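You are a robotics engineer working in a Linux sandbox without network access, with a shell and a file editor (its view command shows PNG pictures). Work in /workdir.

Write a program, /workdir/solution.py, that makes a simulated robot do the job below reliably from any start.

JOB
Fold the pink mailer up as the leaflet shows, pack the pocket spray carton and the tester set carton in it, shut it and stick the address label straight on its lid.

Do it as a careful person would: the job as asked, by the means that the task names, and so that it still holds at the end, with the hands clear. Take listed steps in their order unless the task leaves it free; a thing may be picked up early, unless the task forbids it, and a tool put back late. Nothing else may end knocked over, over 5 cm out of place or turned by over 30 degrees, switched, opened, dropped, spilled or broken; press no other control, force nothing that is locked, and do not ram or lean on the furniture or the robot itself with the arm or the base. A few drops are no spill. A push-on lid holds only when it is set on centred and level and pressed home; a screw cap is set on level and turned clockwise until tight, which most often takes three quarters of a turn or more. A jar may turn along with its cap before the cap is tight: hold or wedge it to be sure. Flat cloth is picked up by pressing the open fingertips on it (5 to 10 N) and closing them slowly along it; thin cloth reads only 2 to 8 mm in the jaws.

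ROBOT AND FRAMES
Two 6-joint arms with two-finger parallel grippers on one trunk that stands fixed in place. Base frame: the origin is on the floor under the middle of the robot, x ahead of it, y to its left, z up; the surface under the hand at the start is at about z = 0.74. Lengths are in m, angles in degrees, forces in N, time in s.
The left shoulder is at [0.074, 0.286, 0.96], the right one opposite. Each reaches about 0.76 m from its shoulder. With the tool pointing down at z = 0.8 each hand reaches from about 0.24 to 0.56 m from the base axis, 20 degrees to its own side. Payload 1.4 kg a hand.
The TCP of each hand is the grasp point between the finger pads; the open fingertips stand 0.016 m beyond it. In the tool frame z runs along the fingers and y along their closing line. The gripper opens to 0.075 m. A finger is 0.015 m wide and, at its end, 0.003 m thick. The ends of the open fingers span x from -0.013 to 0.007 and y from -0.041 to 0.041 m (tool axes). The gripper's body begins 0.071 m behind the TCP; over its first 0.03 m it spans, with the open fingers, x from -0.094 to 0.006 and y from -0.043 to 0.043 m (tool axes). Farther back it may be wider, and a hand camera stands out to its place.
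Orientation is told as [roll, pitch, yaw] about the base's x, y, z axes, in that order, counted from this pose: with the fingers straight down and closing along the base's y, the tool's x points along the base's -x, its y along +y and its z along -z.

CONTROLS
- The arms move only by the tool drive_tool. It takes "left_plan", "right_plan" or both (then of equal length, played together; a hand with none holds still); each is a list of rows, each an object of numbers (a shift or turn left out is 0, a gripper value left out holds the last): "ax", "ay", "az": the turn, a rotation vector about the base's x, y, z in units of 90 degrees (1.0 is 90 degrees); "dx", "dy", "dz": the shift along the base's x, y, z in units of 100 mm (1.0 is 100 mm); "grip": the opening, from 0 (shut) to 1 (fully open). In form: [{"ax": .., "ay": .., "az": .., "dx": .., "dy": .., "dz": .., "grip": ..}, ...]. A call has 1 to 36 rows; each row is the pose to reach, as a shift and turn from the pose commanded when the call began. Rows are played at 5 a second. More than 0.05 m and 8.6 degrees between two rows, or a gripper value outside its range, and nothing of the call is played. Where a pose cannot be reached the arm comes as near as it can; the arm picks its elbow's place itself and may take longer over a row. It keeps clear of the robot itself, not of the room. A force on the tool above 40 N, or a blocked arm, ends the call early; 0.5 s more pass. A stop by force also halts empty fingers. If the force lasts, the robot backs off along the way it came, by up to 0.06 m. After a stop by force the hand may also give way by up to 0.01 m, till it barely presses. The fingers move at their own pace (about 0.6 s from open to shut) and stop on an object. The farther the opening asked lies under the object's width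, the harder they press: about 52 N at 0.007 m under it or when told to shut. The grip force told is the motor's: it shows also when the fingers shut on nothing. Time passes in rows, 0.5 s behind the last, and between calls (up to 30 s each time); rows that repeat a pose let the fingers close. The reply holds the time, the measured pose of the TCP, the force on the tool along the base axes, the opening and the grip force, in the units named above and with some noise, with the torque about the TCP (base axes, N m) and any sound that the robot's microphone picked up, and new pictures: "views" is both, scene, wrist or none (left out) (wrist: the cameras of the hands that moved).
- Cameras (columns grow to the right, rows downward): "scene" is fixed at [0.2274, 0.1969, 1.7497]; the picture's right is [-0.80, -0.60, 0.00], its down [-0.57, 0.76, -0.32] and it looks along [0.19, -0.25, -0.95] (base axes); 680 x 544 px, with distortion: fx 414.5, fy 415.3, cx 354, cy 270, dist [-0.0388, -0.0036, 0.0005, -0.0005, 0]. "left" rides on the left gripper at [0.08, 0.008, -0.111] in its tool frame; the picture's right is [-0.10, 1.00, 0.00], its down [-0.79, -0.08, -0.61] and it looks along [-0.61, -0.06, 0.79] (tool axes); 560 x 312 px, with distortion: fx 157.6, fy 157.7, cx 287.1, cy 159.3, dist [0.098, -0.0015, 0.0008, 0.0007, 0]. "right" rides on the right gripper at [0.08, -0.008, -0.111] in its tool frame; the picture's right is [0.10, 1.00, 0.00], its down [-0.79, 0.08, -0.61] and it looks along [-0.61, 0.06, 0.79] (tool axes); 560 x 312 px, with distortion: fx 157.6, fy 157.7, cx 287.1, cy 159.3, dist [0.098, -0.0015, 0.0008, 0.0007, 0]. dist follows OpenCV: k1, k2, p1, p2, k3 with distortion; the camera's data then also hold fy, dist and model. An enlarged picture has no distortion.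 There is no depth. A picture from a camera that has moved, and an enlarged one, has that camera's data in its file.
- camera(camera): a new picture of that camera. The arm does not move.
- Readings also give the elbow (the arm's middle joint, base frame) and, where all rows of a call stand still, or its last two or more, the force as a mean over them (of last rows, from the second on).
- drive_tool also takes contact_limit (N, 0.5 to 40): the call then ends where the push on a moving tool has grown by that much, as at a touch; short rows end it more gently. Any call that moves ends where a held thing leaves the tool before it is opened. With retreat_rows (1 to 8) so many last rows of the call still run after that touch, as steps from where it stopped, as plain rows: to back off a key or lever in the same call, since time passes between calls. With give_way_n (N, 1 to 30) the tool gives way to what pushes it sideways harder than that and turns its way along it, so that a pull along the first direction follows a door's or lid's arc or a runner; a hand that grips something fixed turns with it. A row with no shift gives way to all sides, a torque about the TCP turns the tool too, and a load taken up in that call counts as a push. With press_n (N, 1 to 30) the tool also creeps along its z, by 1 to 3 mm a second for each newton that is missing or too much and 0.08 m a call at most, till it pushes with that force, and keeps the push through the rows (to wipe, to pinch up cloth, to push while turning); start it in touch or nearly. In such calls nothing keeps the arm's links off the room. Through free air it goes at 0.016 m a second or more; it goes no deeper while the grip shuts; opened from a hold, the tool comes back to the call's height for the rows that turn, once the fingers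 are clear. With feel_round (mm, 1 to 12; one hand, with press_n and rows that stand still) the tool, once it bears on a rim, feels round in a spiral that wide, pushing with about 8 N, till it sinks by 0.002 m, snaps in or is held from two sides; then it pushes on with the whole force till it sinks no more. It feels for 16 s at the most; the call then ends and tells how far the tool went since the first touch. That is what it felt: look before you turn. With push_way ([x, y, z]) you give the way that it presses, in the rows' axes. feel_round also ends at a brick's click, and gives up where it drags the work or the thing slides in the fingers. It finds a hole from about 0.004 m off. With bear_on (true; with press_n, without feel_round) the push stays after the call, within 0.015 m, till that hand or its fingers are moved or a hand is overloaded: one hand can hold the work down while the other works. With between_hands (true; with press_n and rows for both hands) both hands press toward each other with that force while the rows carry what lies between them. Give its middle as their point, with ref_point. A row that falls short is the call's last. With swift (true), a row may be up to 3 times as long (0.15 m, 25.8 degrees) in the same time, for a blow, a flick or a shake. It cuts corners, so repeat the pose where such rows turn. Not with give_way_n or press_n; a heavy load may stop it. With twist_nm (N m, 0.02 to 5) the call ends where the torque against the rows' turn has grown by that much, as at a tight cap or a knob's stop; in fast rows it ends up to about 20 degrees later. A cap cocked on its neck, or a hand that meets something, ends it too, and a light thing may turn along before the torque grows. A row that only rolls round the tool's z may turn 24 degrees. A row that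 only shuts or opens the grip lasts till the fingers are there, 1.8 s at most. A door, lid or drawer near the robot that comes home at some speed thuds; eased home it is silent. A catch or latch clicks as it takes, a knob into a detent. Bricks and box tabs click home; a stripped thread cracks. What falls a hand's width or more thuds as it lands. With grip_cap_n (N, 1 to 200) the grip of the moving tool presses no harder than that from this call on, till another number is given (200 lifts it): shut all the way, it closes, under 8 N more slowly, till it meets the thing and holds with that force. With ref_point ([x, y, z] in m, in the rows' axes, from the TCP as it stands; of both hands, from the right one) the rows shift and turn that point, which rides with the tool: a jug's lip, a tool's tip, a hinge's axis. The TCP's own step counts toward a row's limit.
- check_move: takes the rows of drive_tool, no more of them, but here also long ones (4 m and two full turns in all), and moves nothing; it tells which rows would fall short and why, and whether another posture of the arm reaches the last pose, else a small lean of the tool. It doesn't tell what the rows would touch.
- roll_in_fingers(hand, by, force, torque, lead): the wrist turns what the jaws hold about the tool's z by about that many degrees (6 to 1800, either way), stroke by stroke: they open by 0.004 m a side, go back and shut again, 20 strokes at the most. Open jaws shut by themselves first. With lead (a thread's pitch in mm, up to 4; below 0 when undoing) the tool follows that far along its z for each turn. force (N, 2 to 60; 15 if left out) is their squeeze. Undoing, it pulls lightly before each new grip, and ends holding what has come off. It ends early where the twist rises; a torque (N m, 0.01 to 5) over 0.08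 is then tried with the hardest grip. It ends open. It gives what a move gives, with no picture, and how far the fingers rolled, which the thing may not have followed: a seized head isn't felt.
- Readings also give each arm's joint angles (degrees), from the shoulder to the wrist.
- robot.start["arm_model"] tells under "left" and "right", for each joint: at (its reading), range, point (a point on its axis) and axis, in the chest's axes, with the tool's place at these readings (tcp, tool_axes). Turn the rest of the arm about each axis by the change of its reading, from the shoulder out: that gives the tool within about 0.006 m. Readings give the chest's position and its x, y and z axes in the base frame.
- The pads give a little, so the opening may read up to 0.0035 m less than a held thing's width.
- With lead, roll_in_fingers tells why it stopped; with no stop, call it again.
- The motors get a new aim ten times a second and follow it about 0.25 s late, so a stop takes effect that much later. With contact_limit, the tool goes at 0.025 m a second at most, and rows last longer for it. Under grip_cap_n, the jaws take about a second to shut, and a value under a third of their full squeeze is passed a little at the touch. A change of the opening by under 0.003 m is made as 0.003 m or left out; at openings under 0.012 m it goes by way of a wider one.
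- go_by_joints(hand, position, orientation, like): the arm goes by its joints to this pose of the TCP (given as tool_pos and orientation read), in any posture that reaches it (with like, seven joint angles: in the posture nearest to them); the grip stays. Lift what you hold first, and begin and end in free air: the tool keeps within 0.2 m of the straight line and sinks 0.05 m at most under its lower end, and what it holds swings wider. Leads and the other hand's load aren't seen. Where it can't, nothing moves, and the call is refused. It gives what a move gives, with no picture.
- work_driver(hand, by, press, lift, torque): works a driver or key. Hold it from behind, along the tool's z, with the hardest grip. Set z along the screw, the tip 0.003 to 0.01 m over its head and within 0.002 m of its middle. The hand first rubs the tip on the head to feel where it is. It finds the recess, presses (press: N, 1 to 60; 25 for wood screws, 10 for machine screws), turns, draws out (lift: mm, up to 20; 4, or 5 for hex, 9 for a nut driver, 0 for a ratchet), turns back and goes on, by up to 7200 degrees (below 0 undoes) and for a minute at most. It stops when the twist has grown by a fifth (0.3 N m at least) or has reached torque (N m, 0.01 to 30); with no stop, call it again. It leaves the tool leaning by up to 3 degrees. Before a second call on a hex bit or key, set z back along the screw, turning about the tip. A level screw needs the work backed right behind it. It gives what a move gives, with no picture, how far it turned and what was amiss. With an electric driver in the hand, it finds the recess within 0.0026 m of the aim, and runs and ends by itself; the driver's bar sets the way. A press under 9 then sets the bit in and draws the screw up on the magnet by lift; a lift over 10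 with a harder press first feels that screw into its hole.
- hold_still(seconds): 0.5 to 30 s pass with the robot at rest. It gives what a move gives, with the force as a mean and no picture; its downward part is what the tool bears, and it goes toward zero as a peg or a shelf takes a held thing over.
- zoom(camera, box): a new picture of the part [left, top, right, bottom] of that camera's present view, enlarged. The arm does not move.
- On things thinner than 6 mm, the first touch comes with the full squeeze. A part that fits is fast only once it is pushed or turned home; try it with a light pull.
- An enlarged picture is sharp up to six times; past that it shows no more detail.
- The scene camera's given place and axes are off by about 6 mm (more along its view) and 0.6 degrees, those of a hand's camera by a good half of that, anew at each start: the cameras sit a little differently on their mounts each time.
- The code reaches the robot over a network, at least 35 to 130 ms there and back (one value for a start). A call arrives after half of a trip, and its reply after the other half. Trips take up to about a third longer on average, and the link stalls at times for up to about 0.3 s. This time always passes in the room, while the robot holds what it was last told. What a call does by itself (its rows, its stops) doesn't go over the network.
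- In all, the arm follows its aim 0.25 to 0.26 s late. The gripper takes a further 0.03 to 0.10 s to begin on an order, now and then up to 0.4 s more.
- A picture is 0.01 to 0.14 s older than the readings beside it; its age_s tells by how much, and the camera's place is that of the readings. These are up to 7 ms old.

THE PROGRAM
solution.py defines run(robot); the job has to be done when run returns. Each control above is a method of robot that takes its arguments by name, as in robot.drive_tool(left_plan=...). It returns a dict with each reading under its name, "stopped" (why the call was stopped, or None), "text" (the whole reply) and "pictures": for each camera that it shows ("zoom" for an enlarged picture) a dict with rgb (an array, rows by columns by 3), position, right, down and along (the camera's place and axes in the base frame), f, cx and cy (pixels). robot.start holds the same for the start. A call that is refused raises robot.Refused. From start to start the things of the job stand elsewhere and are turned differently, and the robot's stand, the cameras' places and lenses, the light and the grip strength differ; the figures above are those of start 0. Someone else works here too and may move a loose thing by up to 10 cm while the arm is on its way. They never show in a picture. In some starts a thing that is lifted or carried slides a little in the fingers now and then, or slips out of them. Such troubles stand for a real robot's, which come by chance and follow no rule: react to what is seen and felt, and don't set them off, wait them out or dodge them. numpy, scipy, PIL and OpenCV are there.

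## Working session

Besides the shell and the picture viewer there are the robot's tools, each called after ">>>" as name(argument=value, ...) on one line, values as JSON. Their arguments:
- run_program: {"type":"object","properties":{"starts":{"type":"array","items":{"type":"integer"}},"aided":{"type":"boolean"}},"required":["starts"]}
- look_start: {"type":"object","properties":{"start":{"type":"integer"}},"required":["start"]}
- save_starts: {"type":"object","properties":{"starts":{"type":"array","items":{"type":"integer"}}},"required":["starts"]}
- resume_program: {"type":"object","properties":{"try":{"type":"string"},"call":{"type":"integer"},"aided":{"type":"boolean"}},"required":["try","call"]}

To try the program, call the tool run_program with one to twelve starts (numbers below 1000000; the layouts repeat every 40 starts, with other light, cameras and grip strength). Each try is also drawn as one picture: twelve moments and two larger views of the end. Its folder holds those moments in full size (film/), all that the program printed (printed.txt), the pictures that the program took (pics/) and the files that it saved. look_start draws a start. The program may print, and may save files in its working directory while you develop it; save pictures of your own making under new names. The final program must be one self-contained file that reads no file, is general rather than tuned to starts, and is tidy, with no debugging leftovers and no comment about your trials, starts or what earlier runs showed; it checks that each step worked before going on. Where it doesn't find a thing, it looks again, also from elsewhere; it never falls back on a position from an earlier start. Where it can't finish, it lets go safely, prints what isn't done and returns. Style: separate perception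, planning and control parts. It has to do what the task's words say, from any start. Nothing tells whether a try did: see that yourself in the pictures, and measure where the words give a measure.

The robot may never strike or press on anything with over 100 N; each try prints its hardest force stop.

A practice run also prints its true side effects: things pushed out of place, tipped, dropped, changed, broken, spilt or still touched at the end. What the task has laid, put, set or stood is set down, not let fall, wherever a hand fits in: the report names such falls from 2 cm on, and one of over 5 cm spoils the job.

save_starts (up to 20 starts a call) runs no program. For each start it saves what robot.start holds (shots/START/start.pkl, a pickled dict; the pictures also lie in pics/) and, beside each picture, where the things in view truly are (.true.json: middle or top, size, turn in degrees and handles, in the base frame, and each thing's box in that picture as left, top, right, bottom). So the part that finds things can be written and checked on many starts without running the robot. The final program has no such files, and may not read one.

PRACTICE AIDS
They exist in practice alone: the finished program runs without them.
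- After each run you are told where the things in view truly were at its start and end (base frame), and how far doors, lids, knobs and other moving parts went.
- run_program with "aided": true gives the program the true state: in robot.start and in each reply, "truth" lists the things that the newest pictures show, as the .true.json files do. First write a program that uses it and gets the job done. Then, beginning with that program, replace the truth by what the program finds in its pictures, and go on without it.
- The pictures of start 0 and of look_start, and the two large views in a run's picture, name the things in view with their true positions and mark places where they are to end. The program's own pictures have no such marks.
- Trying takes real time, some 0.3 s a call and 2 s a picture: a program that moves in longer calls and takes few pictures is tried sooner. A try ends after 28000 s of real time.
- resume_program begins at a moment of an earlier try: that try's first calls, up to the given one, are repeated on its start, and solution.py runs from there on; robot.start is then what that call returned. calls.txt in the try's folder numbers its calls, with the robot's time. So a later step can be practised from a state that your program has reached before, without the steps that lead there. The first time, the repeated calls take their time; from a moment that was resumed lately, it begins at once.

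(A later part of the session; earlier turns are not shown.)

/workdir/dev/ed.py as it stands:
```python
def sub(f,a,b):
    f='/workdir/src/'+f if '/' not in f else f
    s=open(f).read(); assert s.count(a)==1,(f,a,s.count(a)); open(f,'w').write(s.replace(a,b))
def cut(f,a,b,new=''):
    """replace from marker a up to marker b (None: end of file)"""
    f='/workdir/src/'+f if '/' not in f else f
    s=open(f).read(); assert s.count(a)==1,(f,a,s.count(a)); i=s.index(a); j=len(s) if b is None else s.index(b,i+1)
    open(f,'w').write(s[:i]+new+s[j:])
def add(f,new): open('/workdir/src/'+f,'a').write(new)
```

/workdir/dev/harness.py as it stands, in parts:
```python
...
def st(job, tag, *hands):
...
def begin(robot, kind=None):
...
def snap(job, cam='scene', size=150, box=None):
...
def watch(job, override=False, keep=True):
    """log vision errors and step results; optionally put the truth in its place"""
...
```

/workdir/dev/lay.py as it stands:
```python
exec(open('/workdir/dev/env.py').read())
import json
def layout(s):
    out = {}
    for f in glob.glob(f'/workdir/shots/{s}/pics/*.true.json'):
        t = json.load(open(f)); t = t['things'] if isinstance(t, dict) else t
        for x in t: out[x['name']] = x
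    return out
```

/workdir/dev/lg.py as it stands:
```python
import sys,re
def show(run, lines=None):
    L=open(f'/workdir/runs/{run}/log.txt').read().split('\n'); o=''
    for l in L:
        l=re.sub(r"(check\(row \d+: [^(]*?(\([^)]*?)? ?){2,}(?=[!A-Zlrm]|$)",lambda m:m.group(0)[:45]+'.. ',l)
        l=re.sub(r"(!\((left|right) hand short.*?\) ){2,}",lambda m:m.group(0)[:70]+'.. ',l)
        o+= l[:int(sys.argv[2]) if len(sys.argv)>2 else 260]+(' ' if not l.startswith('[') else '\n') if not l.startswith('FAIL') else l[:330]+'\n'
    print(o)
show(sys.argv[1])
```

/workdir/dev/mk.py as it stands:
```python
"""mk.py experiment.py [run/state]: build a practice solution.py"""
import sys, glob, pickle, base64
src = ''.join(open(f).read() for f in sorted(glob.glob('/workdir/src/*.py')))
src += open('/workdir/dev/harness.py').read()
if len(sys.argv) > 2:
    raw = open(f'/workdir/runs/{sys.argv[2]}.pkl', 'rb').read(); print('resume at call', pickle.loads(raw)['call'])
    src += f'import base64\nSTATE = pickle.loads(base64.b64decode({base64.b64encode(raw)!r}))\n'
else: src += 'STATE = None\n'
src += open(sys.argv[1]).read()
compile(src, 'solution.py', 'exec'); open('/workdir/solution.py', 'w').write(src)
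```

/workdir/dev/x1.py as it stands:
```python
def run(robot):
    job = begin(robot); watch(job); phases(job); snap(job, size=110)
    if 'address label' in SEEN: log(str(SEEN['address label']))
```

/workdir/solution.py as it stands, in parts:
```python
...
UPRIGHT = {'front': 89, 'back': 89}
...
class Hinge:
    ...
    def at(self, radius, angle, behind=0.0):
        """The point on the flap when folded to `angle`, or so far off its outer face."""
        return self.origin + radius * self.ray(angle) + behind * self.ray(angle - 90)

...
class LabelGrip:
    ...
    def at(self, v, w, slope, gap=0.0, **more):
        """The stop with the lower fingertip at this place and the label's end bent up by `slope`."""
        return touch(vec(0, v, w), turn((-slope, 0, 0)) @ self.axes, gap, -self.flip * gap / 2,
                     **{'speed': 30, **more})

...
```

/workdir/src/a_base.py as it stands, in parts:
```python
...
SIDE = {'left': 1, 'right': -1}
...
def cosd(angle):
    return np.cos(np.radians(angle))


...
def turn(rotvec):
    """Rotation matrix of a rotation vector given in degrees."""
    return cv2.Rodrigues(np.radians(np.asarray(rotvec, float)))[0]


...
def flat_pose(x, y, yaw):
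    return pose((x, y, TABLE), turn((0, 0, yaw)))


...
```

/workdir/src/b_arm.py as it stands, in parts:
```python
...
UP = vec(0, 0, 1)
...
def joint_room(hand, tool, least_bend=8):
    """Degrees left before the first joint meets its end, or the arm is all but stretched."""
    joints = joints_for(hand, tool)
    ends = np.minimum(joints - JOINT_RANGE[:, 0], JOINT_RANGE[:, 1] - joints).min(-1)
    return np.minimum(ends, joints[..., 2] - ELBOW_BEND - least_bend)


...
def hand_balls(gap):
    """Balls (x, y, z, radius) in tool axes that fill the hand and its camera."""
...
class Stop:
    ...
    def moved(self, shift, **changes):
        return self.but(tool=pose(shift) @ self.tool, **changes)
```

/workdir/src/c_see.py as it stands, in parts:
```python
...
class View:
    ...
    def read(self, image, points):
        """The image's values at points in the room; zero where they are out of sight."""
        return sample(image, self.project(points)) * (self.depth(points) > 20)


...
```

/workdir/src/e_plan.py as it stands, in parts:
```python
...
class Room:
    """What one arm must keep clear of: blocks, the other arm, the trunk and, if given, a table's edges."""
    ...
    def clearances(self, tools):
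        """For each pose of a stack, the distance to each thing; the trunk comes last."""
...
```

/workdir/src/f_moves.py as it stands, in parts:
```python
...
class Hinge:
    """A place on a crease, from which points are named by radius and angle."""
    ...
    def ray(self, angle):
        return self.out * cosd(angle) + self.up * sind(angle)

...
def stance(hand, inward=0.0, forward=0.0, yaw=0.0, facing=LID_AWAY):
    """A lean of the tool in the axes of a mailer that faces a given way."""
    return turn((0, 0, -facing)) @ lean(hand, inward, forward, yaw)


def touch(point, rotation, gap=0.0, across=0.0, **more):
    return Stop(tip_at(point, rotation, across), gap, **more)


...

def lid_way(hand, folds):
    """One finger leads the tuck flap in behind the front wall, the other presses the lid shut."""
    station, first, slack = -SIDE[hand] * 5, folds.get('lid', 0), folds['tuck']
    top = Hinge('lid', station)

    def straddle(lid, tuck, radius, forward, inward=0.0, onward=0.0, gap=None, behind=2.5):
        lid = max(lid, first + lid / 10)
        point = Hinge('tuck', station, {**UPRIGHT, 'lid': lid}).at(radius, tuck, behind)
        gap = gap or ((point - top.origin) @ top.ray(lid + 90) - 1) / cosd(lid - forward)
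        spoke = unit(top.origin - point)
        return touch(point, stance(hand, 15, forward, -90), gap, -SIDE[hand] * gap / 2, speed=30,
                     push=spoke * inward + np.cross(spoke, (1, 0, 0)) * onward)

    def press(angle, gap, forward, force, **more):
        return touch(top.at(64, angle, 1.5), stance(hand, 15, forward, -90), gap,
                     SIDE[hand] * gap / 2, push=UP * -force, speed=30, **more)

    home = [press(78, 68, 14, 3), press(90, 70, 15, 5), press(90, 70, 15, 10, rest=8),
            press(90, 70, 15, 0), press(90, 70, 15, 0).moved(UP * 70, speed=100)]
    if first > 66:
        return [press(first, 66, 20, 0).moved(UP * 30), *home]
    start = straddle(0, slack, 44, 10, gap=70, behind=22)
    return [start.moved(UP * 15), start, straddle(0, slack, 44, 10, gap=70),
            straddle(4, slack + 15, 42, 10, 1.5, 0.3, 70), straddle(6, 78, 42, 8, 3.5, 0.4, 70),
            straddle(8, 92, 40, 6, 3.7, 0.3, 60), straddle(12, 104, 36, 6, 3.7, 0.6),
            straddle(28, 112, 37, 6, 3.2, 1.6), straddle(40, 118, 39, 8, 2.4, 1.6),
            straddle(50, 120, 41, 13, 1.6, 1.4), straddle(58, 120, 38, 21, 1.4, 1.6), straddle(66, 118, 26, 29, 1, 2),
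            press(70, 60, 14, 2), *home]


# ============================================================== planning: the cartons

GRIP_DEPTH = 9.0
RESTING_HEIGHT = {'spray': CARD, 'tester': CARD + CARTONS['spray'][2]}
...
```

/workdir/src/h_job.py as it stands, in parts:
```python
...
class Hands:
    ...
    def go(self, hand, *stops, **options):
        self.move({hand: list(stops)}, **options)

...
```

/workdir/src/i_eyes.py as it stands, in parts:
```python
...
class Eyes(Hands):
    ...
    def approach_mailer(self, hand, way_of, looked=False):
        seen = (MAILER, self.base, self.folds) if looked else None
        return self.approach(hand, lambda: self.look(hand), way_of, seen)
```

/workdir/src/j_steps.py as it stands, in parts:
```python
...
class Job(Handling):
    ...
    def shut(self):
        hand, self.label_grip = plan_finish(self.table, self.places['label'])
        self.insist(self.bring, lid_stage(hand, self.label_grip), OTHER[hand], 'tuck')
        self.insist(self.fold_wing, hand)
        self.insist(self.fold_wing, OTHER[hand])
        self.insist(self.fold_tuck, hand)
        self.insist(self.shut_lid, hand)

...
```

View /workdir/runs/112_start9/snaps.png

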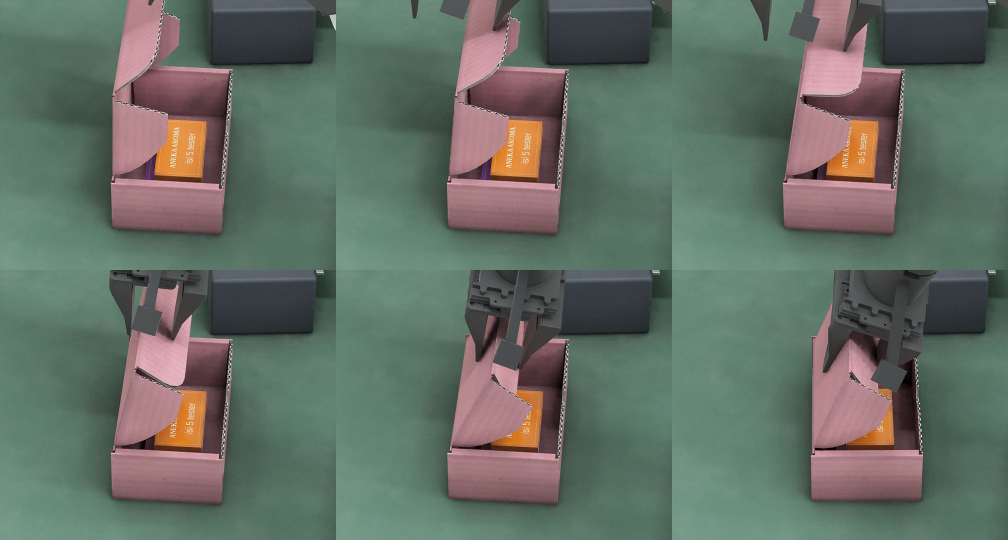

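```bash
cd /workdir && sed -n '/^HALF_U\|^CARD\|^TABLE/,$p' src/a_base.py | head -90; sed -n '/^class Stop/,$p' src/b_arm.py
```

```text
TABLE = 740.0
HANDS = ('left', 'right')
SIDE = {'left': 1, 'right': -1}
OTHER = {'left': 'right', 'right': 'left'}
MARK = {'left': '-', 'right': '+'}
DOWN = np.diag([-1.0, 1.0, -1.0])


class Failure(Exception):
    """A step that could not be made to work."""


def require(condition, complaint):
    if not condition:
        raise Failure(complaint)


def vec(*parts):
    return np.array(parts, float)


def unit(v):
    v = np.asarray(v, float)
    return v / np.linalg.norm(v)


def sind(angle):
    return np.sin(np.radians(angle))


def cosd(angle):
    return np.cos(np.radians(angle))


def wrap(angle, period=360):
    return (angle + period / 2) % period - period / 2


def turn(rotvec):
    """Rotation matrix of a rotation vector given in degrees."""
    return cv2.Rodrigues(np.radians(np.asarray(rotvec, float)))[0]


def turn_of(matrix):
    return Rotation.from_matrix(matrix).as_rotvec(degrees=True)


def pose(position=(0, 0, 0), rotation=np.eye(3)):
    out = np.eye(4)
    out[:3, :3], out[:3, 3] = rotation, position
    return out


def about(point, rotvec):
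    """The rigid motion that turns about an axis through a point."""
    rotation = turn(rotvec)
    return pose(point - rotation @ point, rotation)


def flat_pose(x, y, yaw):
    return pose((x, y, TABLE), turn((0, 0, yaw)))


def yaw_of(frame):
    return np.degrees(np.arctan2(frame[1, 0], frame[0, 0]))


def apart(first, second, lever=100):
    """How far two level poses differ, a turn counted at the end of a lever."""
    return np.hypot(np.linalg.norm((first - second)[:2, 3]),
                    lever * np.radians(wrap(yaw_of(first) - yaw_of(second))))


def inverse(frame):
    return pose(-frame[:3, :3].T @ frame[:3, 3], frame[:3, :3].T)


def apply(frame, points):
    """Points taken into a frame's parent; a stack of frames gives a stack of results."""
    points = np.asarray(points, float)
    origin = frame[..., :3, 3] if frame.ndim == 2 or points.ndim == 1 else frame[..., None, :3, 3]
    return points @ np.swapaxes(frame[..., :3, :3], -1, -2) + origin


def dot(a, b):
    return (a * b).sum(-1)


def arc(centre, radius, first, last, count):
    return [(centre[0] + radius * cosd(a), centre[1] + radius * sind(a))
class Stop:
    """A point on a hand's way: pose, opening, the force to exert, speed to it and rest there."""

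    def __init__(self, tool=None, gap=None, push=(0, 0, 0), speed=120.0, rest=0.0):
        self.tool, self.gap, self.push = tool, gap, np.asarray(push, float)
        self.speed, self.rest = speed, rest

    def but(self, **changes):
        return Stop(**{**vars(self), **changes})

    def placed(self, frame):
        return self.but(tool=frame @ self.tool, push=frame[:3, :3] @ self.push)

    def moved(self, shift, **changes):
        return self.but(tool=pose(shift) @ self.tool, **changes)
```

```bash
cd /workdir && cat src/g_ctrl.py
```

```text
# ============================================================== control

ROWS_PER_SECOND = 5
ROWS_PER_CALL = 36
JOINT_STIFFNESS = vec(80, 80, 80, 10, 10, 10)
JOINT_FRICTION = vec(0.3, 0.5, 0.35, 0.25, 0.15, 0.08)
UNSEEN_GIVE = 0.1
MOST_GIVE = 15
MOST_LAG = 102
TURN_SPEED = 36
SHORTFALL = 0.035
NO_BALLS = np.zeros((0, 4))


def missed_by(text):
    return max(map(float, re.findall(r'short by ([\d.]+) m', text)), default=0)


class Arm:
    """One arm: what its motors read, what it was told, and how far both are from the truth."""

    def __init__(self, hand):
        self.hand = hand
        self.offsets = np.zeros(6)
        self.mount = np.zeros(6)
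        self.sag = np.zeros(6)
        self.cargo = NO_BALLS
        self.reading = self.gap = self.command = self.aim = None

    def balls(self, gap):
        """The balls in tool axes that fill the hand and what it carries."""
        return np.vstack([hand_balls(gap), self.cargo])

    def update(self, reply):
        hand = self.hand
        angles = Rotation.from_euler('xyz', reply[hand + '_orientation'], degrees=True)
        self.reading = pose(vec(*reply[hand + '_tool_pos']) * 1000, angles.as_matrix() @ DOWN)
        self.gap = reply[hand + '_finger_gap'] * 1000

    def relax(self):
        """Take the measured pose as the commanded one, as the robot does after a stop."""
        self.command = self.reading
        self.aim = Stop(self.tool, self.aim.gap if self.aim else min(self.gap, FULL_GAP))

    def recalibrate(self, offsets, mount):
        self.offsets, self.mount = offsets, mount
        self.aim = Stop(self.shifted(self.command, offsets - self.sag), self.aim.gap)

    def learn_sag(self, rate=0.6):
        """In free air, what the joints lag behind their aim is made up for from now on."""
        if joint_room(self.hand, self.reading) > 2:
            self.sag = np.clip(self.sag + rate * self.give, -2, 2)

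    def shifted(self, tool, offsets):
        joints = joints_for(self.hand, tool)
        return tool_pose(self.hand, joints + offsets) @ inverse(tool_pose(self.hand, joints)) @ tool

    @property
    def give(self):
        """How far the joints lie behind their command because of a load."""
        return joints_for(self.hand, self.command) - joints_for(self.hand, self.reading) - self.sag

    @property
    def tool(self):
        return self.shifted(self.reading, self.offsets - UNSEEN_GIVE * self.give)

    @property
    def tip(self):
        return apply(self.tool, TIP)

    @property
    def lag(self):
        """How far the fingertips are from where they were sent."""
        return apply(self.aim.tool, TIP) - self.tip

    @property
    def load(self):
        """The force that the fingertips exert, from how far the soft joints give way."""
        torques = JOINT_STIFFNESS * np.radians(self.give)
        slopes = tip_slopes(self.hand, joints_for(self.hand, self.reading)) / JOINT_FRICTION
        return np.linalg.lstsq(slopes.T, torques / JOINT_FRICTION, rcond=None)[0]

    def push_for(self, shift):
        """The added force that moves the fingertips by `shift` under an unchanged load."""
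        slopes = tip_slopes(self.hand, joints_for(self.hand, self.reading))
        return np.linalg.solve(slopes / JOINT_STIFFNESS @ slopes.T, shift / 1000)

    def command_for(self, stop):
        joints, give = joints_for(self.hand, stop.tool), 0
        if stop.push.any():
            slopes = tip_slopes(self.hand, joints)
            give = np.degrees(stop.push @ slopes / JOINT_STIFFNESS) * (1 + UNSEEN_GIVE)
            lag = 1000 * np.linalg.norm(slopes @ np.radians(give))
            give /= max(1, np.linalg.norm(give) / MOST_GIVE, lag / MOST_LAG)
        return self.shifted(stop.tool, nearest_in_range(self.hand, joints + give + self.sag - self.offsets) - joints)

    def legs(self, stops, least=None):
        """For each stop, the stops that lead there, one for each row and no fewer than `least` says."""
        here, legs = self.aim, []
        for stop, fewest in zip(stops, least or [1] * len(stops)):
            rows = []
            there = stop.but(tool=here.tool if stop.tool is None else stop.tool,
                             gap=here.gap if stop.gap is None else stop.gap)
            start, end = apply(here.tool, TIP), apply(there.tool, TIP)
            swing = turn_of(there.tool[:3, :3] @ here.tool[:3, :3].T)
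            first, last = self.command_for(here), self.command_for(there)
            count = int(np.ceil(max(
                ROWS_PER_SECOND * np.linalg.norm(end - start) / there.speed,
                ROWS_PER_SECOND * np.linalg.norm(swing) / TURN_SPEED,
                np.linalg.norm(there.push - here.push) / 3,
                np.linalg.norm((last - first)[:3, 3]) / 42,
                np.linalg.norm(turn_of(last[:3, :3] @ first[:3, :3].T)) / 7.8, fewest) - 0.01))
            for part in np.arange(1, count + 1) / count:
                rows.append(Stop(
                    tip_at(start + (end - start) * part, turn(swing * part) @ here.tool[:3, :3]),
                    here.gap + (there.gap - here.gap) * part,
                    here.push + (there.push - here.push) * part))
            legs.append(rows + rows[-1:] * round(there.rest * ROWS_PER_SECOND))
            here = there
        return legs

    def plan(self, rows):
        """The rows as drive_tool takes them."""
        keys = ('dx', 'dy', 'dz', 'ax', 'ay', 'az', 'grip')
        plan, swing = [], vec(0, 0, 0)
        for row in rows:
            command = self.command_for(row)
            before, swing = swing, turn_of(command[:3, :3] @ self.command[:3, :3].T)
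            if np.linalg.norm(swing - before) > 180:
                swing = swing - 360 * unit(swing)
            values = *(command - self.command)[:3, 3] / 100, *swing / 90, np.clip(row.gap / FULL_GAP, 0, 1)
            plan.append(dict(zip(keys, map(float, values))))
        return plan


class Rig:
    """Both arms and the cameras, in true millimetres."""

    def __init__(self, robot):
        self.robot = robot
        self.arms = {hand: Arm(hand) for hand in HANDS}
        self.scene_place = vec(*robot.start['pictures']['scene']['position']) * 1000
        self.scene_error = np.eye(4)
        self.gains = {camera: white_balance(picture['rgb'])
                      for camera, picture in robot.start['pictures'].items()}
        self.heard = ''
        self.take(robot.start)
        for arm in self.arms.values():
            arm.relax()

    def __getitem__(self, hand):
        return self.arms[hand]

    def take(self, reply):
        for hand, arm in self.arms.items():
            if hand + '_tool_pos' in reply:
                arm.update(reply)
        self.heard += reply['text']
        return reply

    def move(self, ways, in_step=False, resumes=6, **options):
        """Play each hand's stops, `in_step` stop by stop; False if that was cut short."""
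        least = None
        if in_step:
            least = [max(map(len, pair)) for pair in zip(*(self[hand].legs(ways[hand]) for hand in HANDS))]
        rows = {hand: sum(self[hand].legs(stops, least), []) for hand, stops in ways.items()}
        count = max(map(len, rows.values()))
        rows = {hand: way + way[-1:] * (count - len(way)) for hand, way in rows.items()}
        for first in range(0, count, ROWS_PER_CALL):
            plans = {hand + '_plan': self[hand].plan(way[first:first + ROWS_PER_CALL])
                     for hand, way in rows.items()}
            try:
                reply = self.take(self.robot.drive_tool(**plans, **options))
            except self.robot.Refused:
                return False
            text, stopped = reply['text'], reply['stopped']
            cut = re.search(r'(?:stopped in|the arm can:) row (\d+)', stopped or text)
            played = min(count, first + (int(cut[1]) if cut else ROWS_PER_CALL))
            for hand, way in rows.items():
                self[hand].aim, self[hand].command = way[played - 1], self[hand].command_for(way[played - 1])
            if cut or stopped:
                rest = {hand: rows.get(hand, [])[played:] or [arm.aim] for hand, arm in self.arms.items()}
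                for hand, arm in self.arms.items():
                    if stopped or hand + ' hand out of reach' in text:
                        arm.relax()
                short = missed_by(text)
                if not stopped and played == count:
                    return short < SHORTFALL
                harmless = 'held thing left' in stopped if stopped else short < SHORTFALL
                return harmless and resumes > 0 and self.move(rest, resumes=resumes - 1, **options)
        return True

    def would_miss(self, hand, stops):
        """By how many metres the robot would keep the hand from these stops."""
        picked = stops[::-(len(stops) // ROWS_PER_CALL + 1)][::-1]
        try:
            text = self.robot.check_move(**{hand + '_plan': self[hand].plan(picked)})['text']
        except self.robot.Refused:
            return 0.001
        return max(0.001, missed_by(text)) if 'fall short' in text else 0

    def view(self, camera, box=None):
        """A new picture, placed where its camera truly is as far as that is known."""
        if box is None:
            picture = self.robot.camera(camera=camera)['pictures'][camera]
        else:
            picture = self.robot.zoom(camera=camera, box=[int(b) for b in box])['pictures']['zoom']
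        return self.placed(camera, picture)

    def placed(self, camera, picture):
        view = View(picture, self.gains[camera])
        if camera == 'scene':
            view.frame = self.scene_error @ view.told
        else:
            arm = self[camera]
            view.hand, view.reading, view.gap = camera, arm.reading, arm.gap
            view.frame = camera_place(view, arm.tool, arm.mount)
        for hand, arm in self.arms.items():
            view.hide_behind(*whole_arm_balls(hand, arm.tool, arm.balls(arm.gap)))
        return view

    def place_again(self, view):
        """Put an earlier picture where the newest calibration says that it was taken."""
        if view.hand:
            arm = self[view.hand]
            view.frame = camera_place(view, arm.shifted(view.reading, arm.offsets), arm.mount)
        else:
            view.frame = self.scene_error @ view.told
```

```bash
cd /workdir && sed -n '/^def arc/,$p' src/a_base.py | sed -n 4,75p; for r in 111_start5 111_start7 108_start8 108_start3; do python dev/lg.py $r 200 | grep "fold_wing\|fold_tuck\|shut_lid"; done
```

```text
def along_edges(polygon, spacing):
    """Evenly spaced points on a polygon's edges, with the direction of their edge."""
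    points, ways = [], []
    for a, b in zip(polygon, np.roll(polygon, -1, 0)):
        count = max(1, round(np.linalg.norm(b - a) / spacing))
        points += [a + (b - a) * (k + 0.5) / count for k in range(count)]
        ways += [unit(b - a)] * count
    return np.array(points), np.array(ways)


# ============================================================== the mailer's shape

CARD = 1.6
HALF_U, HALF_V = 87.0, 51.3
WALL = 58.5
EAR_U, WING_U = 84.2, 77.2
TOP_U, INNER_U, FLAP_END = 145.5, 151.4, 208.3
LID_V, TUCK_V, TUCK_END = 109.7, 209.4, 262.5


class Panel:
    """One flat piece of the blank and the crease that joins it to its parent."""

    def __init__(self, parent, pivot, axis, outline):
        self.parent = parent
        self.pivot, self.axis = vec(*pivot, CARD / 2), vec(*axis, 0)
        self.outline = np.array([(u, v, CARD / 2) for u, v in outline])


def mailer_panels():
    """The panels by name; '+' marks those on the +u side and '-' those opposite."""
    def both_sides(half):
        return half + [(-u, v) for u, v in half[::-1]]

    panels = {
        'base': Panel(None, (0, 0), (0, 0), both_sides([(HALF_U, -HALF_V), (HALF_U, HALF_V)])),
        'front': Panel('base', (0, -HALF_V), (-1, 0), both_sides(
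            arc((0, -LID_V), 11, 75, 0, 4) + [(85, -LID_V), (85, -HALF_V)])),
        'back': Panel('base', (0, HALF_V), (1, 0), both_sides([(85, HALF_V), (85, LID_V)])),
        'lid': Panel('back', (0, LID_V), (1, 0), both_sides([(78, LID_V), (78, TUCK_V)])),
        'tuck': Panel('lid', (0, TUCK_V), (1, 0), both_sides(
            [(73, TUCK_V)] + arc((53, TUCK_END - 20), 20, 0, 90, 5)))}
    ear = [(EAR_U, 54), (127, 54), (131.3, 58), (131.3, 92), (106, 107), (EAR_U, 108.5)]
    wing = [(WING_U, 112.5), (86, 114), (92, 116.5), (102, 123.3), (113, 134.7), (122, 146.7),
            (127.3, 155.5), (127.3, 187), (WING_U, 204.5)]
    for mark, s in (('+', 1), ('-', -1)):
        def add(name, parent, outline):
            panels[name + mark] = Panel(parent, (s * outline[0][0], 0), (0, -s),
                                        [(s * u, v) for u, v in outline])

        def strip(u0, v0, u1, v1):
            return [(u0, -v0), (u1, -v1), (u1, v1), (u0, v0)]

        add('front ear', 'front', [(u, -v) for u, v in ear])
        add('back ear', 'back', ear)
        add('outer', 'base', strip(HALF_U, 52.5, TOP_U, 52.5))
        add('top', 'outer' + mark, strip(TOP_U, 48.7, INNER_U, 48.7))
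        add('inner', 'top' + mark, strip(INNER_U, 48.3, FLAP_END, 45.5))
        add('wing', 'lid', wing)
    return panels


PANELS = mailer_panels()
CREASES = [name for name in PANELS if name != 'base']


def panel_frames(base, folds):
    """For each panel, the motion that takes it from the flat blank to its folded place."""
    frames = {'base': base}
    for name in CREASES:
fold_wing l l<-1,-1,-0> m<-1,0,-0 w-99/102> w-=102 [s17 401]
fold_wing r l<-1,-0,-0> r<-1,-1,-0> m<-0,-1,-0 w+104/102> w+=102 [s18 426]
fold_tuck l m<-2,1,-0 T45/43> T=43 [s19 432]
shut_lid l l<-1,-0,-0> m<-3,1,-0 L90/91 w-90/102 w+90/102> B=91 L=91 T=88 [s20 449]
fold_wing l l<-3,-1,-0> m<-2,-2,-0 w-100/101> T=-2 w-=101 [s17 389]
fold_wing r l<-3,-2,0> r<1,-2,-0> m<2,-1,-0 w+95/101> T=0 w+=101 [s18 414]
fold_tuck l m<-4,-1,1 T45/37> T=37 [s19 420]
shut_lid l l<-2,-3,1 w+110/101> m<-3,-1,-0 L91/91 w-90/101 w+90/100> L=91 T=88 [s20 437]
fold_wing l l<0,-2,-0> m<0,-2,-1 w-108/102> T=-1 w-=102 [s17 436]
fold_wing r l<-0,-2,-1> r<2,-4,-1 L10/0 w-117/102> m<3,-4,-1 w+95/98> L=0 w+=98 [s18 461]
fold_tuck l m<-1,-1,0 T47/43> T=43 [s19 467]
shut_lid l l<0,-2,-0> !!STOP@475(stopped in row 36 (left hand): the held thing left the tool; the comma) m<-1,-1,-0 L90/91 w-90/102> B=91 L=91 T=88 [s20 484]
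fold_wing l l<-4,-1,-0> m<-3,-1,-0 w-95/102> B=91 w-=102 [s17 422]
fold_wing r l<-5,-1,-0> r<0,-0,-0> m<1,-0,-0 w+105/102> L=0 T=0 w+=102 [s18 447]
fold_tuck l m<-3,1,1 T45/36> T=36 [s19 453]
FAIL shut_lid l: the lid does not stay shut l<-3,-0,0> m<-5,0,-0 L52/54 w-91/102 w+91/102 T68/36> L=54
FAIL shut_lid l: the lid does not stay shut CLEAR@468(the lid does not stay shut) l<-4,-1,-0> m<-5,0,-1 L53/54 w-91/102 w+92/102 T48/37> 
FAIL shut_lid l: the lid does not stay shut CLEAR@488(the lid does not stay shut) l<-3,0,-1> m<-4,0,-0 L53/54 w-91/102 w+92/102 T49/37> 
```

```bash
cd /workdir && cat > dev/x2.py <<'EOF'
def run(robot):
    job = begin(robot); watch(job); OPT['stop'] = True
    hand = 'left'
    way = job.approach_mailer(hand, lambda: lid_way(hand, job.folds))
    for k, s in enumerate(way[:15], 1):
        job.go(hand, s, grip_cap_n=10)
        if k > 2: st(job, str(k), hand)
        if k in (8, 10, 11): snap(job, size=90)
EOF
python dev/mk.py dev/x2.py 108_start3/s19
```

```text
resume at call 453
```

>>> resume_program(try="108_start3", call=453, aided=true)

```text
start 3: the program ran to its end; ended at 975 s after 55 calls; force stops 0; side effects: order box lid is still touched; picture: runs/113_start3/film.png
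truly, at the start (base frame, m): pink mailer middle [0.496, -0.137, 0.741], turned -1.0 degrees; pocket spray carton middle [0.385, 0.206, 0.749], turned 97.0 degrees; pink mailer inside top [0.496, -0.133, 0.742], turned -1.0 degrees; tester set carton middle [0.631, 0.233, 0.748], turned -146.0 degrees; address label middle [0.431, -0.392, 0.815], turned -121.0 degrees; pink mailer left inner wall middle [0.316, -0.134, 0.741], turned to -0.0 degrees (shut 90.0, open 0.0); pink mailer left lid wing middle [0.4, 0.025, 0.741], turned to 0.0 degrees (shut 90.0, open 0.0); pink mailer left wall top middle [0.347, -0.135, 0.741], turned to -0.0 degrees (shut 90.0, open 0.0); pink mailer left outer wall middle [0.379, -0.135, 0.741], turned to -0.0 degrees (shut 90.0, open 0.0); pink mailer left back ear middle [0.39, -0.057, 0.741], turned to 0.0 degrees (shut 90.0, open 0.0); pink mailer left front ear middle [0.388, -0.214, 0.741], turned to -0.0 degrees (shut 90.0, open 0.0); pink mailer lid middle [0.498, 0.022, 0.741], turned to -0.0 degrees (shut 90.0, open 0.0); pink mailer tuck flap middle [0.499, 0.098, 0.741], turned to -0.0 degrees (shut 90.0, open 0.0); pink mailer front wall middle [0.494, -0.217, 0.741], turned to 0.0 degrees (shut 90.0, open 0.0); pink mailer back wall middle [0.497, -0.057, 0.741], turned to -0.0 degrees (shut 90.0, open 0.0); label feeder middle [0.468, -0.414, 0.777], turned -121.0 degrees
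truly, at the end (base frame, m): pink mailer middle [0.427, 0.038, 0.741], turned -82.0 degrees; address label middle [0.431, -0.392, 0.815], turned -121.0 degrees; pink mailer front wall middle [0.376, 0.03, 0.77], turned to 89.1 degrees (shut 90.0, open 0.0); pink mailer tuck flap middle [0.378, 0.031, 0.769], turned to 88.3 degrees (shut 90.0, open 0.0); pink mailer lid middle [0.427, 0.038, 0.798], turned to 91.2 degrees (shut 90.0, open 0.0); pink mailer left front ear middle [0.385, 0.117, 0.769], turned to 89.4 degrees (shut 90.0, open 0.0); pink mailer left lid wing middle [0.417, 0.11, 0.776], turned to 102.1 degrees (shut 90.0, open 0.0); pink mailer left wall top middle [0.414, 0.122, 0.8], turned to 84.0 degrees (shut 90.0, open 0.0); pink mailer left inner wall middle [0.415, 0.118, 0.772], turned to 95.3 degrees (shut 90.0, open 0.0); pink mailer left outer wall middle [0.414, 0.124, 0.771], turned to 89.6 degrees (shut 90.0, open 0.0); pink mailer right lid wing middle [0.438, -0.034, 0.776], turned to 102.1 degrees (shut 90.0, open 0.0); pink mailer right front ear middle [0.41, -0.05, 0.769], turned to 89.4 degrees (shut 90.0, open 0.0); pink mailer back wall middle [0.477, 0.045, 0.771], turned to 91.3 degrees (shut 90.0, open 0.0); pink mailer right wall top middle [0.439, -0.046, 0.8], turned to 83.4 degrees (shut 90.0, open 0.0); pink mailer right inner wall middle [0.439, -0.042, 0.772], turned to 95.8 degrees (shut 90.0, open 0.0); pink mailer right outer wall middle [0.439, -0.048, 0.771], turned to 89.6 degrees (shut 90.0, open 0.0)
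truly, parts that move: pink mailer left inner wall turns from 90 (shut) to 0 (open) degrees: -0 at the start, -0 to 110 on the way, 95.3 at the end; pink mailer left lid wing turns from 90 (shut) to 0 (open) degrees: 0 at the start, -0.1 to 172 on the way, 102.1 at the end; pink mailer left wall top turns from 90 (shut) to 0 (open) degrees: -0 at the start, -0.1 to 99.1 on the way, 84 at the end; pink mailer left outer wall turns from 90 (shut) to 0 (open) degrees: -0 at the start, -0 to 90.2 on the way, 89.6 at the end; pink mailer left back ear turns from 90 (shut) to 0 (open) degrees: 0 at the start, -6.4 to 140.1 on the way, 89.5 at the end; pink mailer left front ear turns from 90 (shut) to 0 (open) degrees: -0 at the start, -16.3 to 141.4 on the way, 89.4 at the end; pink mailer lid turns from 90 (shut) to 0 (open) degrees: -0 at the start, -2.9 to 91.2 on the way, 91.2 at the end; pink mailer tuck flap turns from 90 (shut) to 0 (open) degrees: -0 at the start, -2.7 to 113.7 on the way, 88.3 at the end
3: l[-6 49 183] lag[0 -2 5] F[0 0 0] g72 box[3 0 0]y-0 L=8 T=44
4: l[-8 43 170] lag[2 -6 0] F[0 0 -3] g72 box[3 0 0]y-0 L=12 T=60
5: l[-8 36 162] lag[2 -5 -4] F[0 1 -5] g60 box[3 0 0]y-0 T=76
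6: l[-6 22 147] lag[0 -5 -1] F[0 0 -4] g45 box[3 0 0]y-0 L=15 T=100
7: l[-7 -5 119] lag[1 4 4] F[-1 1 -3] g36 box[3 5 0]y-1 L=35 T=102
8: l[-7 -6 107] lag[1 -2 -2] F[0 1 -4] g40 box[3 6 0]y-1 L=41 T=109
9: l[-4 -8 95] lag[-2 -4 -5] F[0 1 -3] g43 box[4 13 0]y-0 L=52 T=104
10: l[-4 -9 87] lag[-3 -7 -4] F[-1 -1 -2] g41 box[4 17 0]y1 L=58
11: l[-4 -22 82] lag[-2 -5 0] F[-1 -1 -1] g28 box[2 9 0]y3 L=66 T=112
12: l[-5 -32 80] lag[2 -4 -3] F[0 0 -3] g60 box[2 8 0]y3 T=104
13: l[-4 -37 68] lag[1 -6 -1] F[0 -1 -3] g68 box[2 8 0]y3 L=74 T=102
14: l[-5 -44 49] lag[3 -2 5] F[-1 -2 -3] g68 box[1 6 0]y3 L=91 T=88
15: l[-5 -43 49] lag[2 -3 4] F[-1 -2 -8] g69 box[1 6 0]y3
```

```bash
cd /workdir && grep -n -A9 "^def lean\|^def tip_at\|^def hand_balls" src/b_arm.py | cut -c1-140; grep -n "^CARTONS" -A1 src/*.py; cat > /tmp/t.py <<'EOF'
exec(open('/workdir/dev/state.py').read())
def stop(L, delta, inward, hand='left', T=118, r=37):
    p=Hinge('tuck',0,{**UPRIGHT,'lid':L}).at(r,T,2.5)
    return touch(p, turn((L-delta,0,0))@stance(hand,inward,0,-90), 35, -SIDE[hand]*35/2)
print(np.round(turn((30,0,0))@stance('left',15,0,-90)-stance('left',15,30,-90),2).tolist())
for inward in (15,30):
  for L,f in ((12,-20),(12,-10),(12,0),(64,35),(64,45),(64,55),(64,64)):
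    s=stop(L,L-f,inward); o=f'in{inward} L{L} f{f}:'
    for x,y in ((360,-15),(375,15),(405,15),(435,15),(405,60),(435,60),(465,60)):
        t=(flat_pose(x,y,-90)@s.tool)[None]
        o+=f'  {joint_room("left",t,24)[0]:.0f}/{Room("left",hand_balls(35),[]).clearances(t).min():.0f}'
    print(o)
EOF
python /tmp/t.py
```

```text
71:def lean(hand, inward=0.0, forward=0.0, yaw=0.0):
72-    """Tool axes with the fingers tilted from straight down towards the middle and ahead."""
73-    s = SIDE[hand]
74-    return turn((-s * inward, 0, 0)) @ turn((0, -forward, 0)) @ turn((0, 0, s * yaw)) @ DOWN
75-
76-
77-def within_reach(hand, tool, room=8):
78-    """The pose, drawn towards the arm's own place as far as is needed to reach it."""
79-    way = unit((vec(300, SIDE[hand] * 280, 0) - tool[:3, 3]) * (1, 1, 0))
80-    options = [pose(way * shift) @ tool for shift in range(0, 300, 10)]
--
84:def tip_at(point, rotation, across=0.0):
85-    """The tool pose with the fingertips at a point, or the spot `across` from their middle."""
86-    return pose(point - rotation @ (TIP + (0, across, 0)), rotation)
87-
88-
89-def tip_slopes(hand, joints):
90-    """How the fingertips move with each joint, in metres per radian."""
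91-    tips = apply(tool_pose(hand, joints + np.eye(7, 6) * 0.01), TIP)
92-    return (tips[:6] - tips[6]).T / np.radians(0.01) / 1000
93-
--
113:def hand_balls(gap):
114-    """Balls (x, y, z, radius) in tool axes that fill the hand and its camera."""
115-    finger = [(1, 12, 5.5), (-3, 0, 8), (-4, -15, 11), (-22, -16, 10), (-8, -36, 14),
116-              (-36, -36, 14), (-9, -55, 16), (-42, -55, 16), (-78, -55, 15)]
117-    wide = max(43, gap / 2 + 28) - 15
118-    return np.array(
119-        [(x, s * (gap / 2 + radius * (0.4 - z / 110)), z, radius)
120-         for x, z, radius in finger for s in (1, -1)]
121-        + [(x, y, -73, 16) for x in (-80, -56, -32, -8) for y in (-wide, 0, wide)]
122-        + [(-44, 0, -105, 31), (-44, 0, -132, 31), (*WRIST, 46),
src/a_base.py:190:CARTONS = {'spray': vec(95, 52, 18), 'tester': vec(82, 46, 17)}
src/a_base.py-191-LABEL = vec(60, 80)
[[0.0, 0.13, 0.03], [0.13, 0.0, -0.02], [0.03, 0.02, 0.0]]
in15 L12 f-20:  -3/173  -1/173  -24/178  -24/178  -6/175  -24/179  -24/179
in15 L12 f-10:  16/168  16/168  8/172  -24/177  13/169  4/173  -24/178
in15 L12 f0:  30/163  30/163  25/166  15/170  29/164  24/167  13/171
in15 L64 f35:  53/69  48/83  52/112  57/138  43/112  48/138  54/152
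in15 L64 f45:  47/51  42/66  45/84  49/106  36/84  40/106  45/130
in15 L64 f55:  43/30  36/35  39/51  43/73  29/51  34/73  38/98
in15 L64 f64:  39/4  33/7  36/22  39/45  26/22  30/45  32/65
in30 L12 f-20:  22/168  19/169  10/173  -24/179  11/171  1/176  -24/179
in30 L12 f-10:  35/164  33/164  27/167  16/171  27/166  21/170  7/174
in30 L12 f0:  47/159  46/159  41/162  35/166  41/161  37/164  30/168
in30 L64 f35:  39/68  35/82  40/111  45/138  32/111  38/126  44/140
in30 L64 f45:  33/51  29/65  33/84  38/107  25/84  30/107  36/124
in30 L64 f55:  29/28  24/34  28/52  32/75  19/52  24/75  30/91
in30 L64 f64:  23/2  18/6  19/24  21/45  11/24  14/41  17/55
```

```bash
cd /workdir && cat > /tmp/e.py <<'EOF'
exec(open('/workdir/dev/ed.py').read())
cut('f_moves.py', "def lid_way(", "\n\n# ============================================================== planning: the cartons", '''def lid_way(hand, folds):
    """Squeeze the tuck flap towards the lid, turn both until it is behind the front wall, and press the lid shut."""
    station, first, slack = -SIDE[hand] * 3, folds.get('lid', 0), folds['tuck']
    top = Hinge('lid', station)

    def axes(forward):
        return turn((forward, 0, 0)) @ stance(hand, 26, 0, -90)

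    def straddle(lid, tuck, radius, forward, push=(0, 0), gap=None, behind=2.5, **more):
        lid = max(lid, first + lid / 10)
        point = Hinge('tuck', station, {**UPRIGHT, 'lid': lid}).at(radius, tuck, behind)
        gap = gap or ((point - top.origin) @ top.ray(lid + 90) - 1) / cosd(lid - forward)
        return touch(point, axes(forward), gap, -SIDE[hand] * gap / 2, push=(0, *push), speed=30, **more)

    def press(angle, gap, forward, force, **more):
        return touch(top.at(64, angle, 1.5), axes(forward), gap, SIDE[hand] * gap / 2,
                     push=UP * -force, speed=30, **more)

    home = [press(78, 68, 12, 3), press(90, 70, 15, 5), press(90, 70, 15, 10, rest=8),
            press(90, 70, 15, 0), press(90, 70, 15, 0).moved(UP * 70, speed=100)]
    if first > 66:
        return [press(first, 66, 20, 0).moved(UP * 30), *home]
    start = straddle(0, slack, 44, 6, gap=70, behind=22)
    return [start.moved(UP * 15), start, straddle(0, slack, 44, 6, gap=70),
            straddle(4, slack + 15, 42, 4, (0.1, -1.5), 70), straddle(6, 78, 42, 0, (0.9, -3.4), 70),
            straddle(10, 92, 40, -6, (1.2, -3.5), 64), straddle(16, 104, 38, -10, (1, -3.5)),
            straddle(18, 122, 37, -10, (0, -3), rest=0.6),
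            *(straddle(lid, 122, 37, lid - 28, (0, -2.2)) for lid in (28, 37, 46, 55, 64)),
            press(68, 44, 20, 2), press(72, 60, 12, 2), *home]
''')
EOF
python /tmp/e.py; cat > dev/x2.py <<'EOF'
def run(robot):
    job = begin(robot); watch(job); OPT['stop'] = True
    hand = 'left'
    way = job.approach_mailer(hand, lambda: lid_way(hand, job.folds))
    for k, s in enumerate(way[:16], 1):
        job.go(hand, s, grip_cap_n=10)
        if k > 3: st(job, str(k), hand)
EOF
python dev/mk.py dev/x2.py 111_start9/s19
```

```text
resume at call 471
```

>>> resume_program(try="111_start9", call=471, aided=true)

```text
start 9: the program ran to its end; ended at 1015 s after 52 calls; force stops 0; side effects: order box lid is still touched; picture: runs/114_start9/film.png
truly, at the start (base frame, m): pink mailer middle [0.474, -0.018, 0.741], turned 76.0 degrees; pocket spray carton middle [0.376, 0.257, 0.749], turned 57.0 degrees; pink mailer inside top [0.47, -0.017, 0.742], turned 76.0 degrees; tester set carton middle [0.226, 0.242, 0.748], turned 61.0 degrees; address label middle [0.275, -0.26, 0.815], turned -78.0 degrees; pink mailer left lid wing middle [0.294, -0.074, 0.741], turned to 0.0 degrees (shut 90.0, open 0.0); pink mailer left back ear middle [0.371, -0.102, 0.741], turned to 0.0 degrees (shut 90.0, open 0.0); label feeder middle [0.317, -0.251, 0.777], turned -78.0 degrees; pink mailer left wall top middle [0.437, -0.162, 0.741], turned to -0.0 degrees (shut 90.0, open 0.0); pink mailer left outer wall middle [0.445, -0.131, 0.741], turned to -0.0 degrees (shut 90.0, open 0.0); pink mailer lid middle [0.319, 0.021, 0.741], turned to -0.0 degrees (shut 90.0, open 0.0); pink mailer left inner wall middle [0.429, -0.193, 0.741],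 turned to -0.0 degrees (shut 90.0, open 0.0); pink mailer back wall middle [0.395, 0.002, 0.741], turned to -0.0 degrees (shut 90.0, open 0.0); pink mailer tuck flap middle [0.246, 0.04, 0.741], turned to -0.0 degrees (shut 90.0, open 0.0); pink mailer right lid wing middle [0.343, 0.117, 0.741], turned to 0.0 degrees (shut 90.0, open 0.0); pink mailer left front ear middle [0.523, -0.141, 0.741], turned to -0.0 degrees (shut 90.0, open 0.0)
truly, at the end (base frame, m): address label middle [0.275, -0.26, 0.815], turned -78.0 degrees; pink mailer lid middle [0.365, -0.015, 0.798], turned to 91.2 degrees (shut 90.0, open 0.0); pink mailer tuck flap middle [0.316, -0.02, 0.769], turned to 88.4 degrees (shut 90.0, open 0.0); pink mailer front wall middle [0.314, -0.02, 0.77], turned to 89.1 degrees (shut 90.0, open 0.0); pink mailer left lid wing middle [0.357, 0.06, 0.776], turned to 95.3 degrees (shut 90.0, open 0.0); pink mailer left wall top middle [0.356, 0.069, 0.8], turned to 83.2 degrees (shut 90.0, open 0.0); pink mailer left front ear middle [0.327, 0.066, 0.769], turned to 89.4 degrees (shut 90.0, open 0.0); pink mailer left inner wall middle [0.356, 0.066, 0.772], turned to 96.1 degrees (shut 90.0, open 0.0); pink mailer left outer wall middle [0.355, 0.072, 0.771], turned to 89.6 degrees (shut 90.0, open 0.0); pink mailer back wall middle [0.415, -0.009, 0.771], turned to 91.3 degrees (shut 90.0, open 0.0); pink mailer right lid wing middle [0.373, -0.089, 0.776], turned to 95.3 degrees (shut 90.0, open 0.0); pink mailer right wall top middle [0.374, -0.099, 0.8], turned to 84.3 degrees (shut 90.0, open 0.0); pink mailer right inner wall middle [0.374, -0.095, 0.772], turned to 94.9 degrees (shut 90.0, open 0.0); pink mailer right outer wall middle [0.374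, -0.101, 0.771], turned to 89.6 degrees (shut 90.0, open 0.0); label feeder middle [0.317, -0.251, 0.777], turned -78.0 degrees; mailer leaflet middle [0.768, 0.064, 0.873], turned -104.0 degrees
truly, parts that move: pink mailer left lid wing turns from 90 (shut) to 0 (open) degrees: 0 at the start, 0 to 97.7 on the way, 95.3 at the end; pink mailer left back ear turns from 90 (shut) to 0 (open) degrees: 0 at the start, 0 to 0 on the way, 0 at the end; pink mailer left wall top turns from 90 (shut) to 0 (open) degrees: -0 at the start, -0 to 83.2 on the way, 83.2 at the end; pink mailer left outer wall turns from 90 (shut) to 0 (open) degrees: -0 at the start, -0 to 89.6 on the way, 89.6 at the end; pink mailer lid turns from 90 (shut) to 0 (open) degrees: -0 at the start, -0 to 91.2 on the way, 91.2 at the end; pink mailer left inner wall turns from 90 (shut) to 0 (open) degrees: -0 at the start, -0 to 96.1 on the way, 96.1 at the end; pink mailer back wall turns from 90 (shut) to 0 (open) degrees: -0 at the start, -0 to 91.3 on the way, 91.3 at the end; pink mailer tuck flap turns from 90 (shut) to 0 (open) degrees: -0 at the start, -0 to 133.6 on the way, 88.4 at the end
4: l[-3 40 164] lag[0 -3 2] F[0 0 -3] g72 box[1 1 0]y-0 L=11 T=74
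5: l[-3 33 147] lag[0 -4 2] F[0 1 -3] g66 box[1 1 0]y-0 L=14 T=94
6: l[-3 16 133] lag[0 -4 3] F[0 0 -3] g43 box[1 0 0]y-0 B=91 T=115
7: l[-2 18 127] lag[-1 -3 -2] F[-1 -2 -4] g36 box[1 -3 0]y-0 T=127 w+=95 w-=95
8: l[0 9 118] lag[-3 -6 -1] F[-2 -2 -3] g36 box[1 -3 0]y-0 L=21 T=132
9: l[1 1 111] lag[-4 -5 -1] F[-3 -2 -2] g36 box[1 -3 0]y-0 L=31
10: l[2 -7 101] lag[-5 -5 -1] F[-3 -3 -1] g36 box[1 -3 0]y-0 L=42
11: l[2 -13 90] lag[-5 -5 -1] F[-5 -4 1] g36 box[1 -3 0]y-0 L=52 T=134
12: l[3 -19 78] lag[-6 -3 0] F[-5 -4 1] g36 box[1 -3 0]y-0 L=64
13: l[2 -22 78] lag[-5 -5 0] F[-4 -3 1] g44 box[2 -2 0]y-0 L=66 T=117
14: l[2 -26 77] lag[-5 -11 -1] F[-4 -4 1] g60 box[2 -2 0]y-0 T=105
15: l[4 -31 69] lag[-7 -12 -1] F[-4 -4 1] g68 box[2 -2 0]y-0 L=74 T=102
16: l[3 -37 54] lag[-6 -9 -1] F[-4 -4 -1] g68 box[1 -5 0]y-0 L=91 T=88
```

```bash
cd /workdir && python dev/mk.py dev/x1.py
```

```text
(no output)
```

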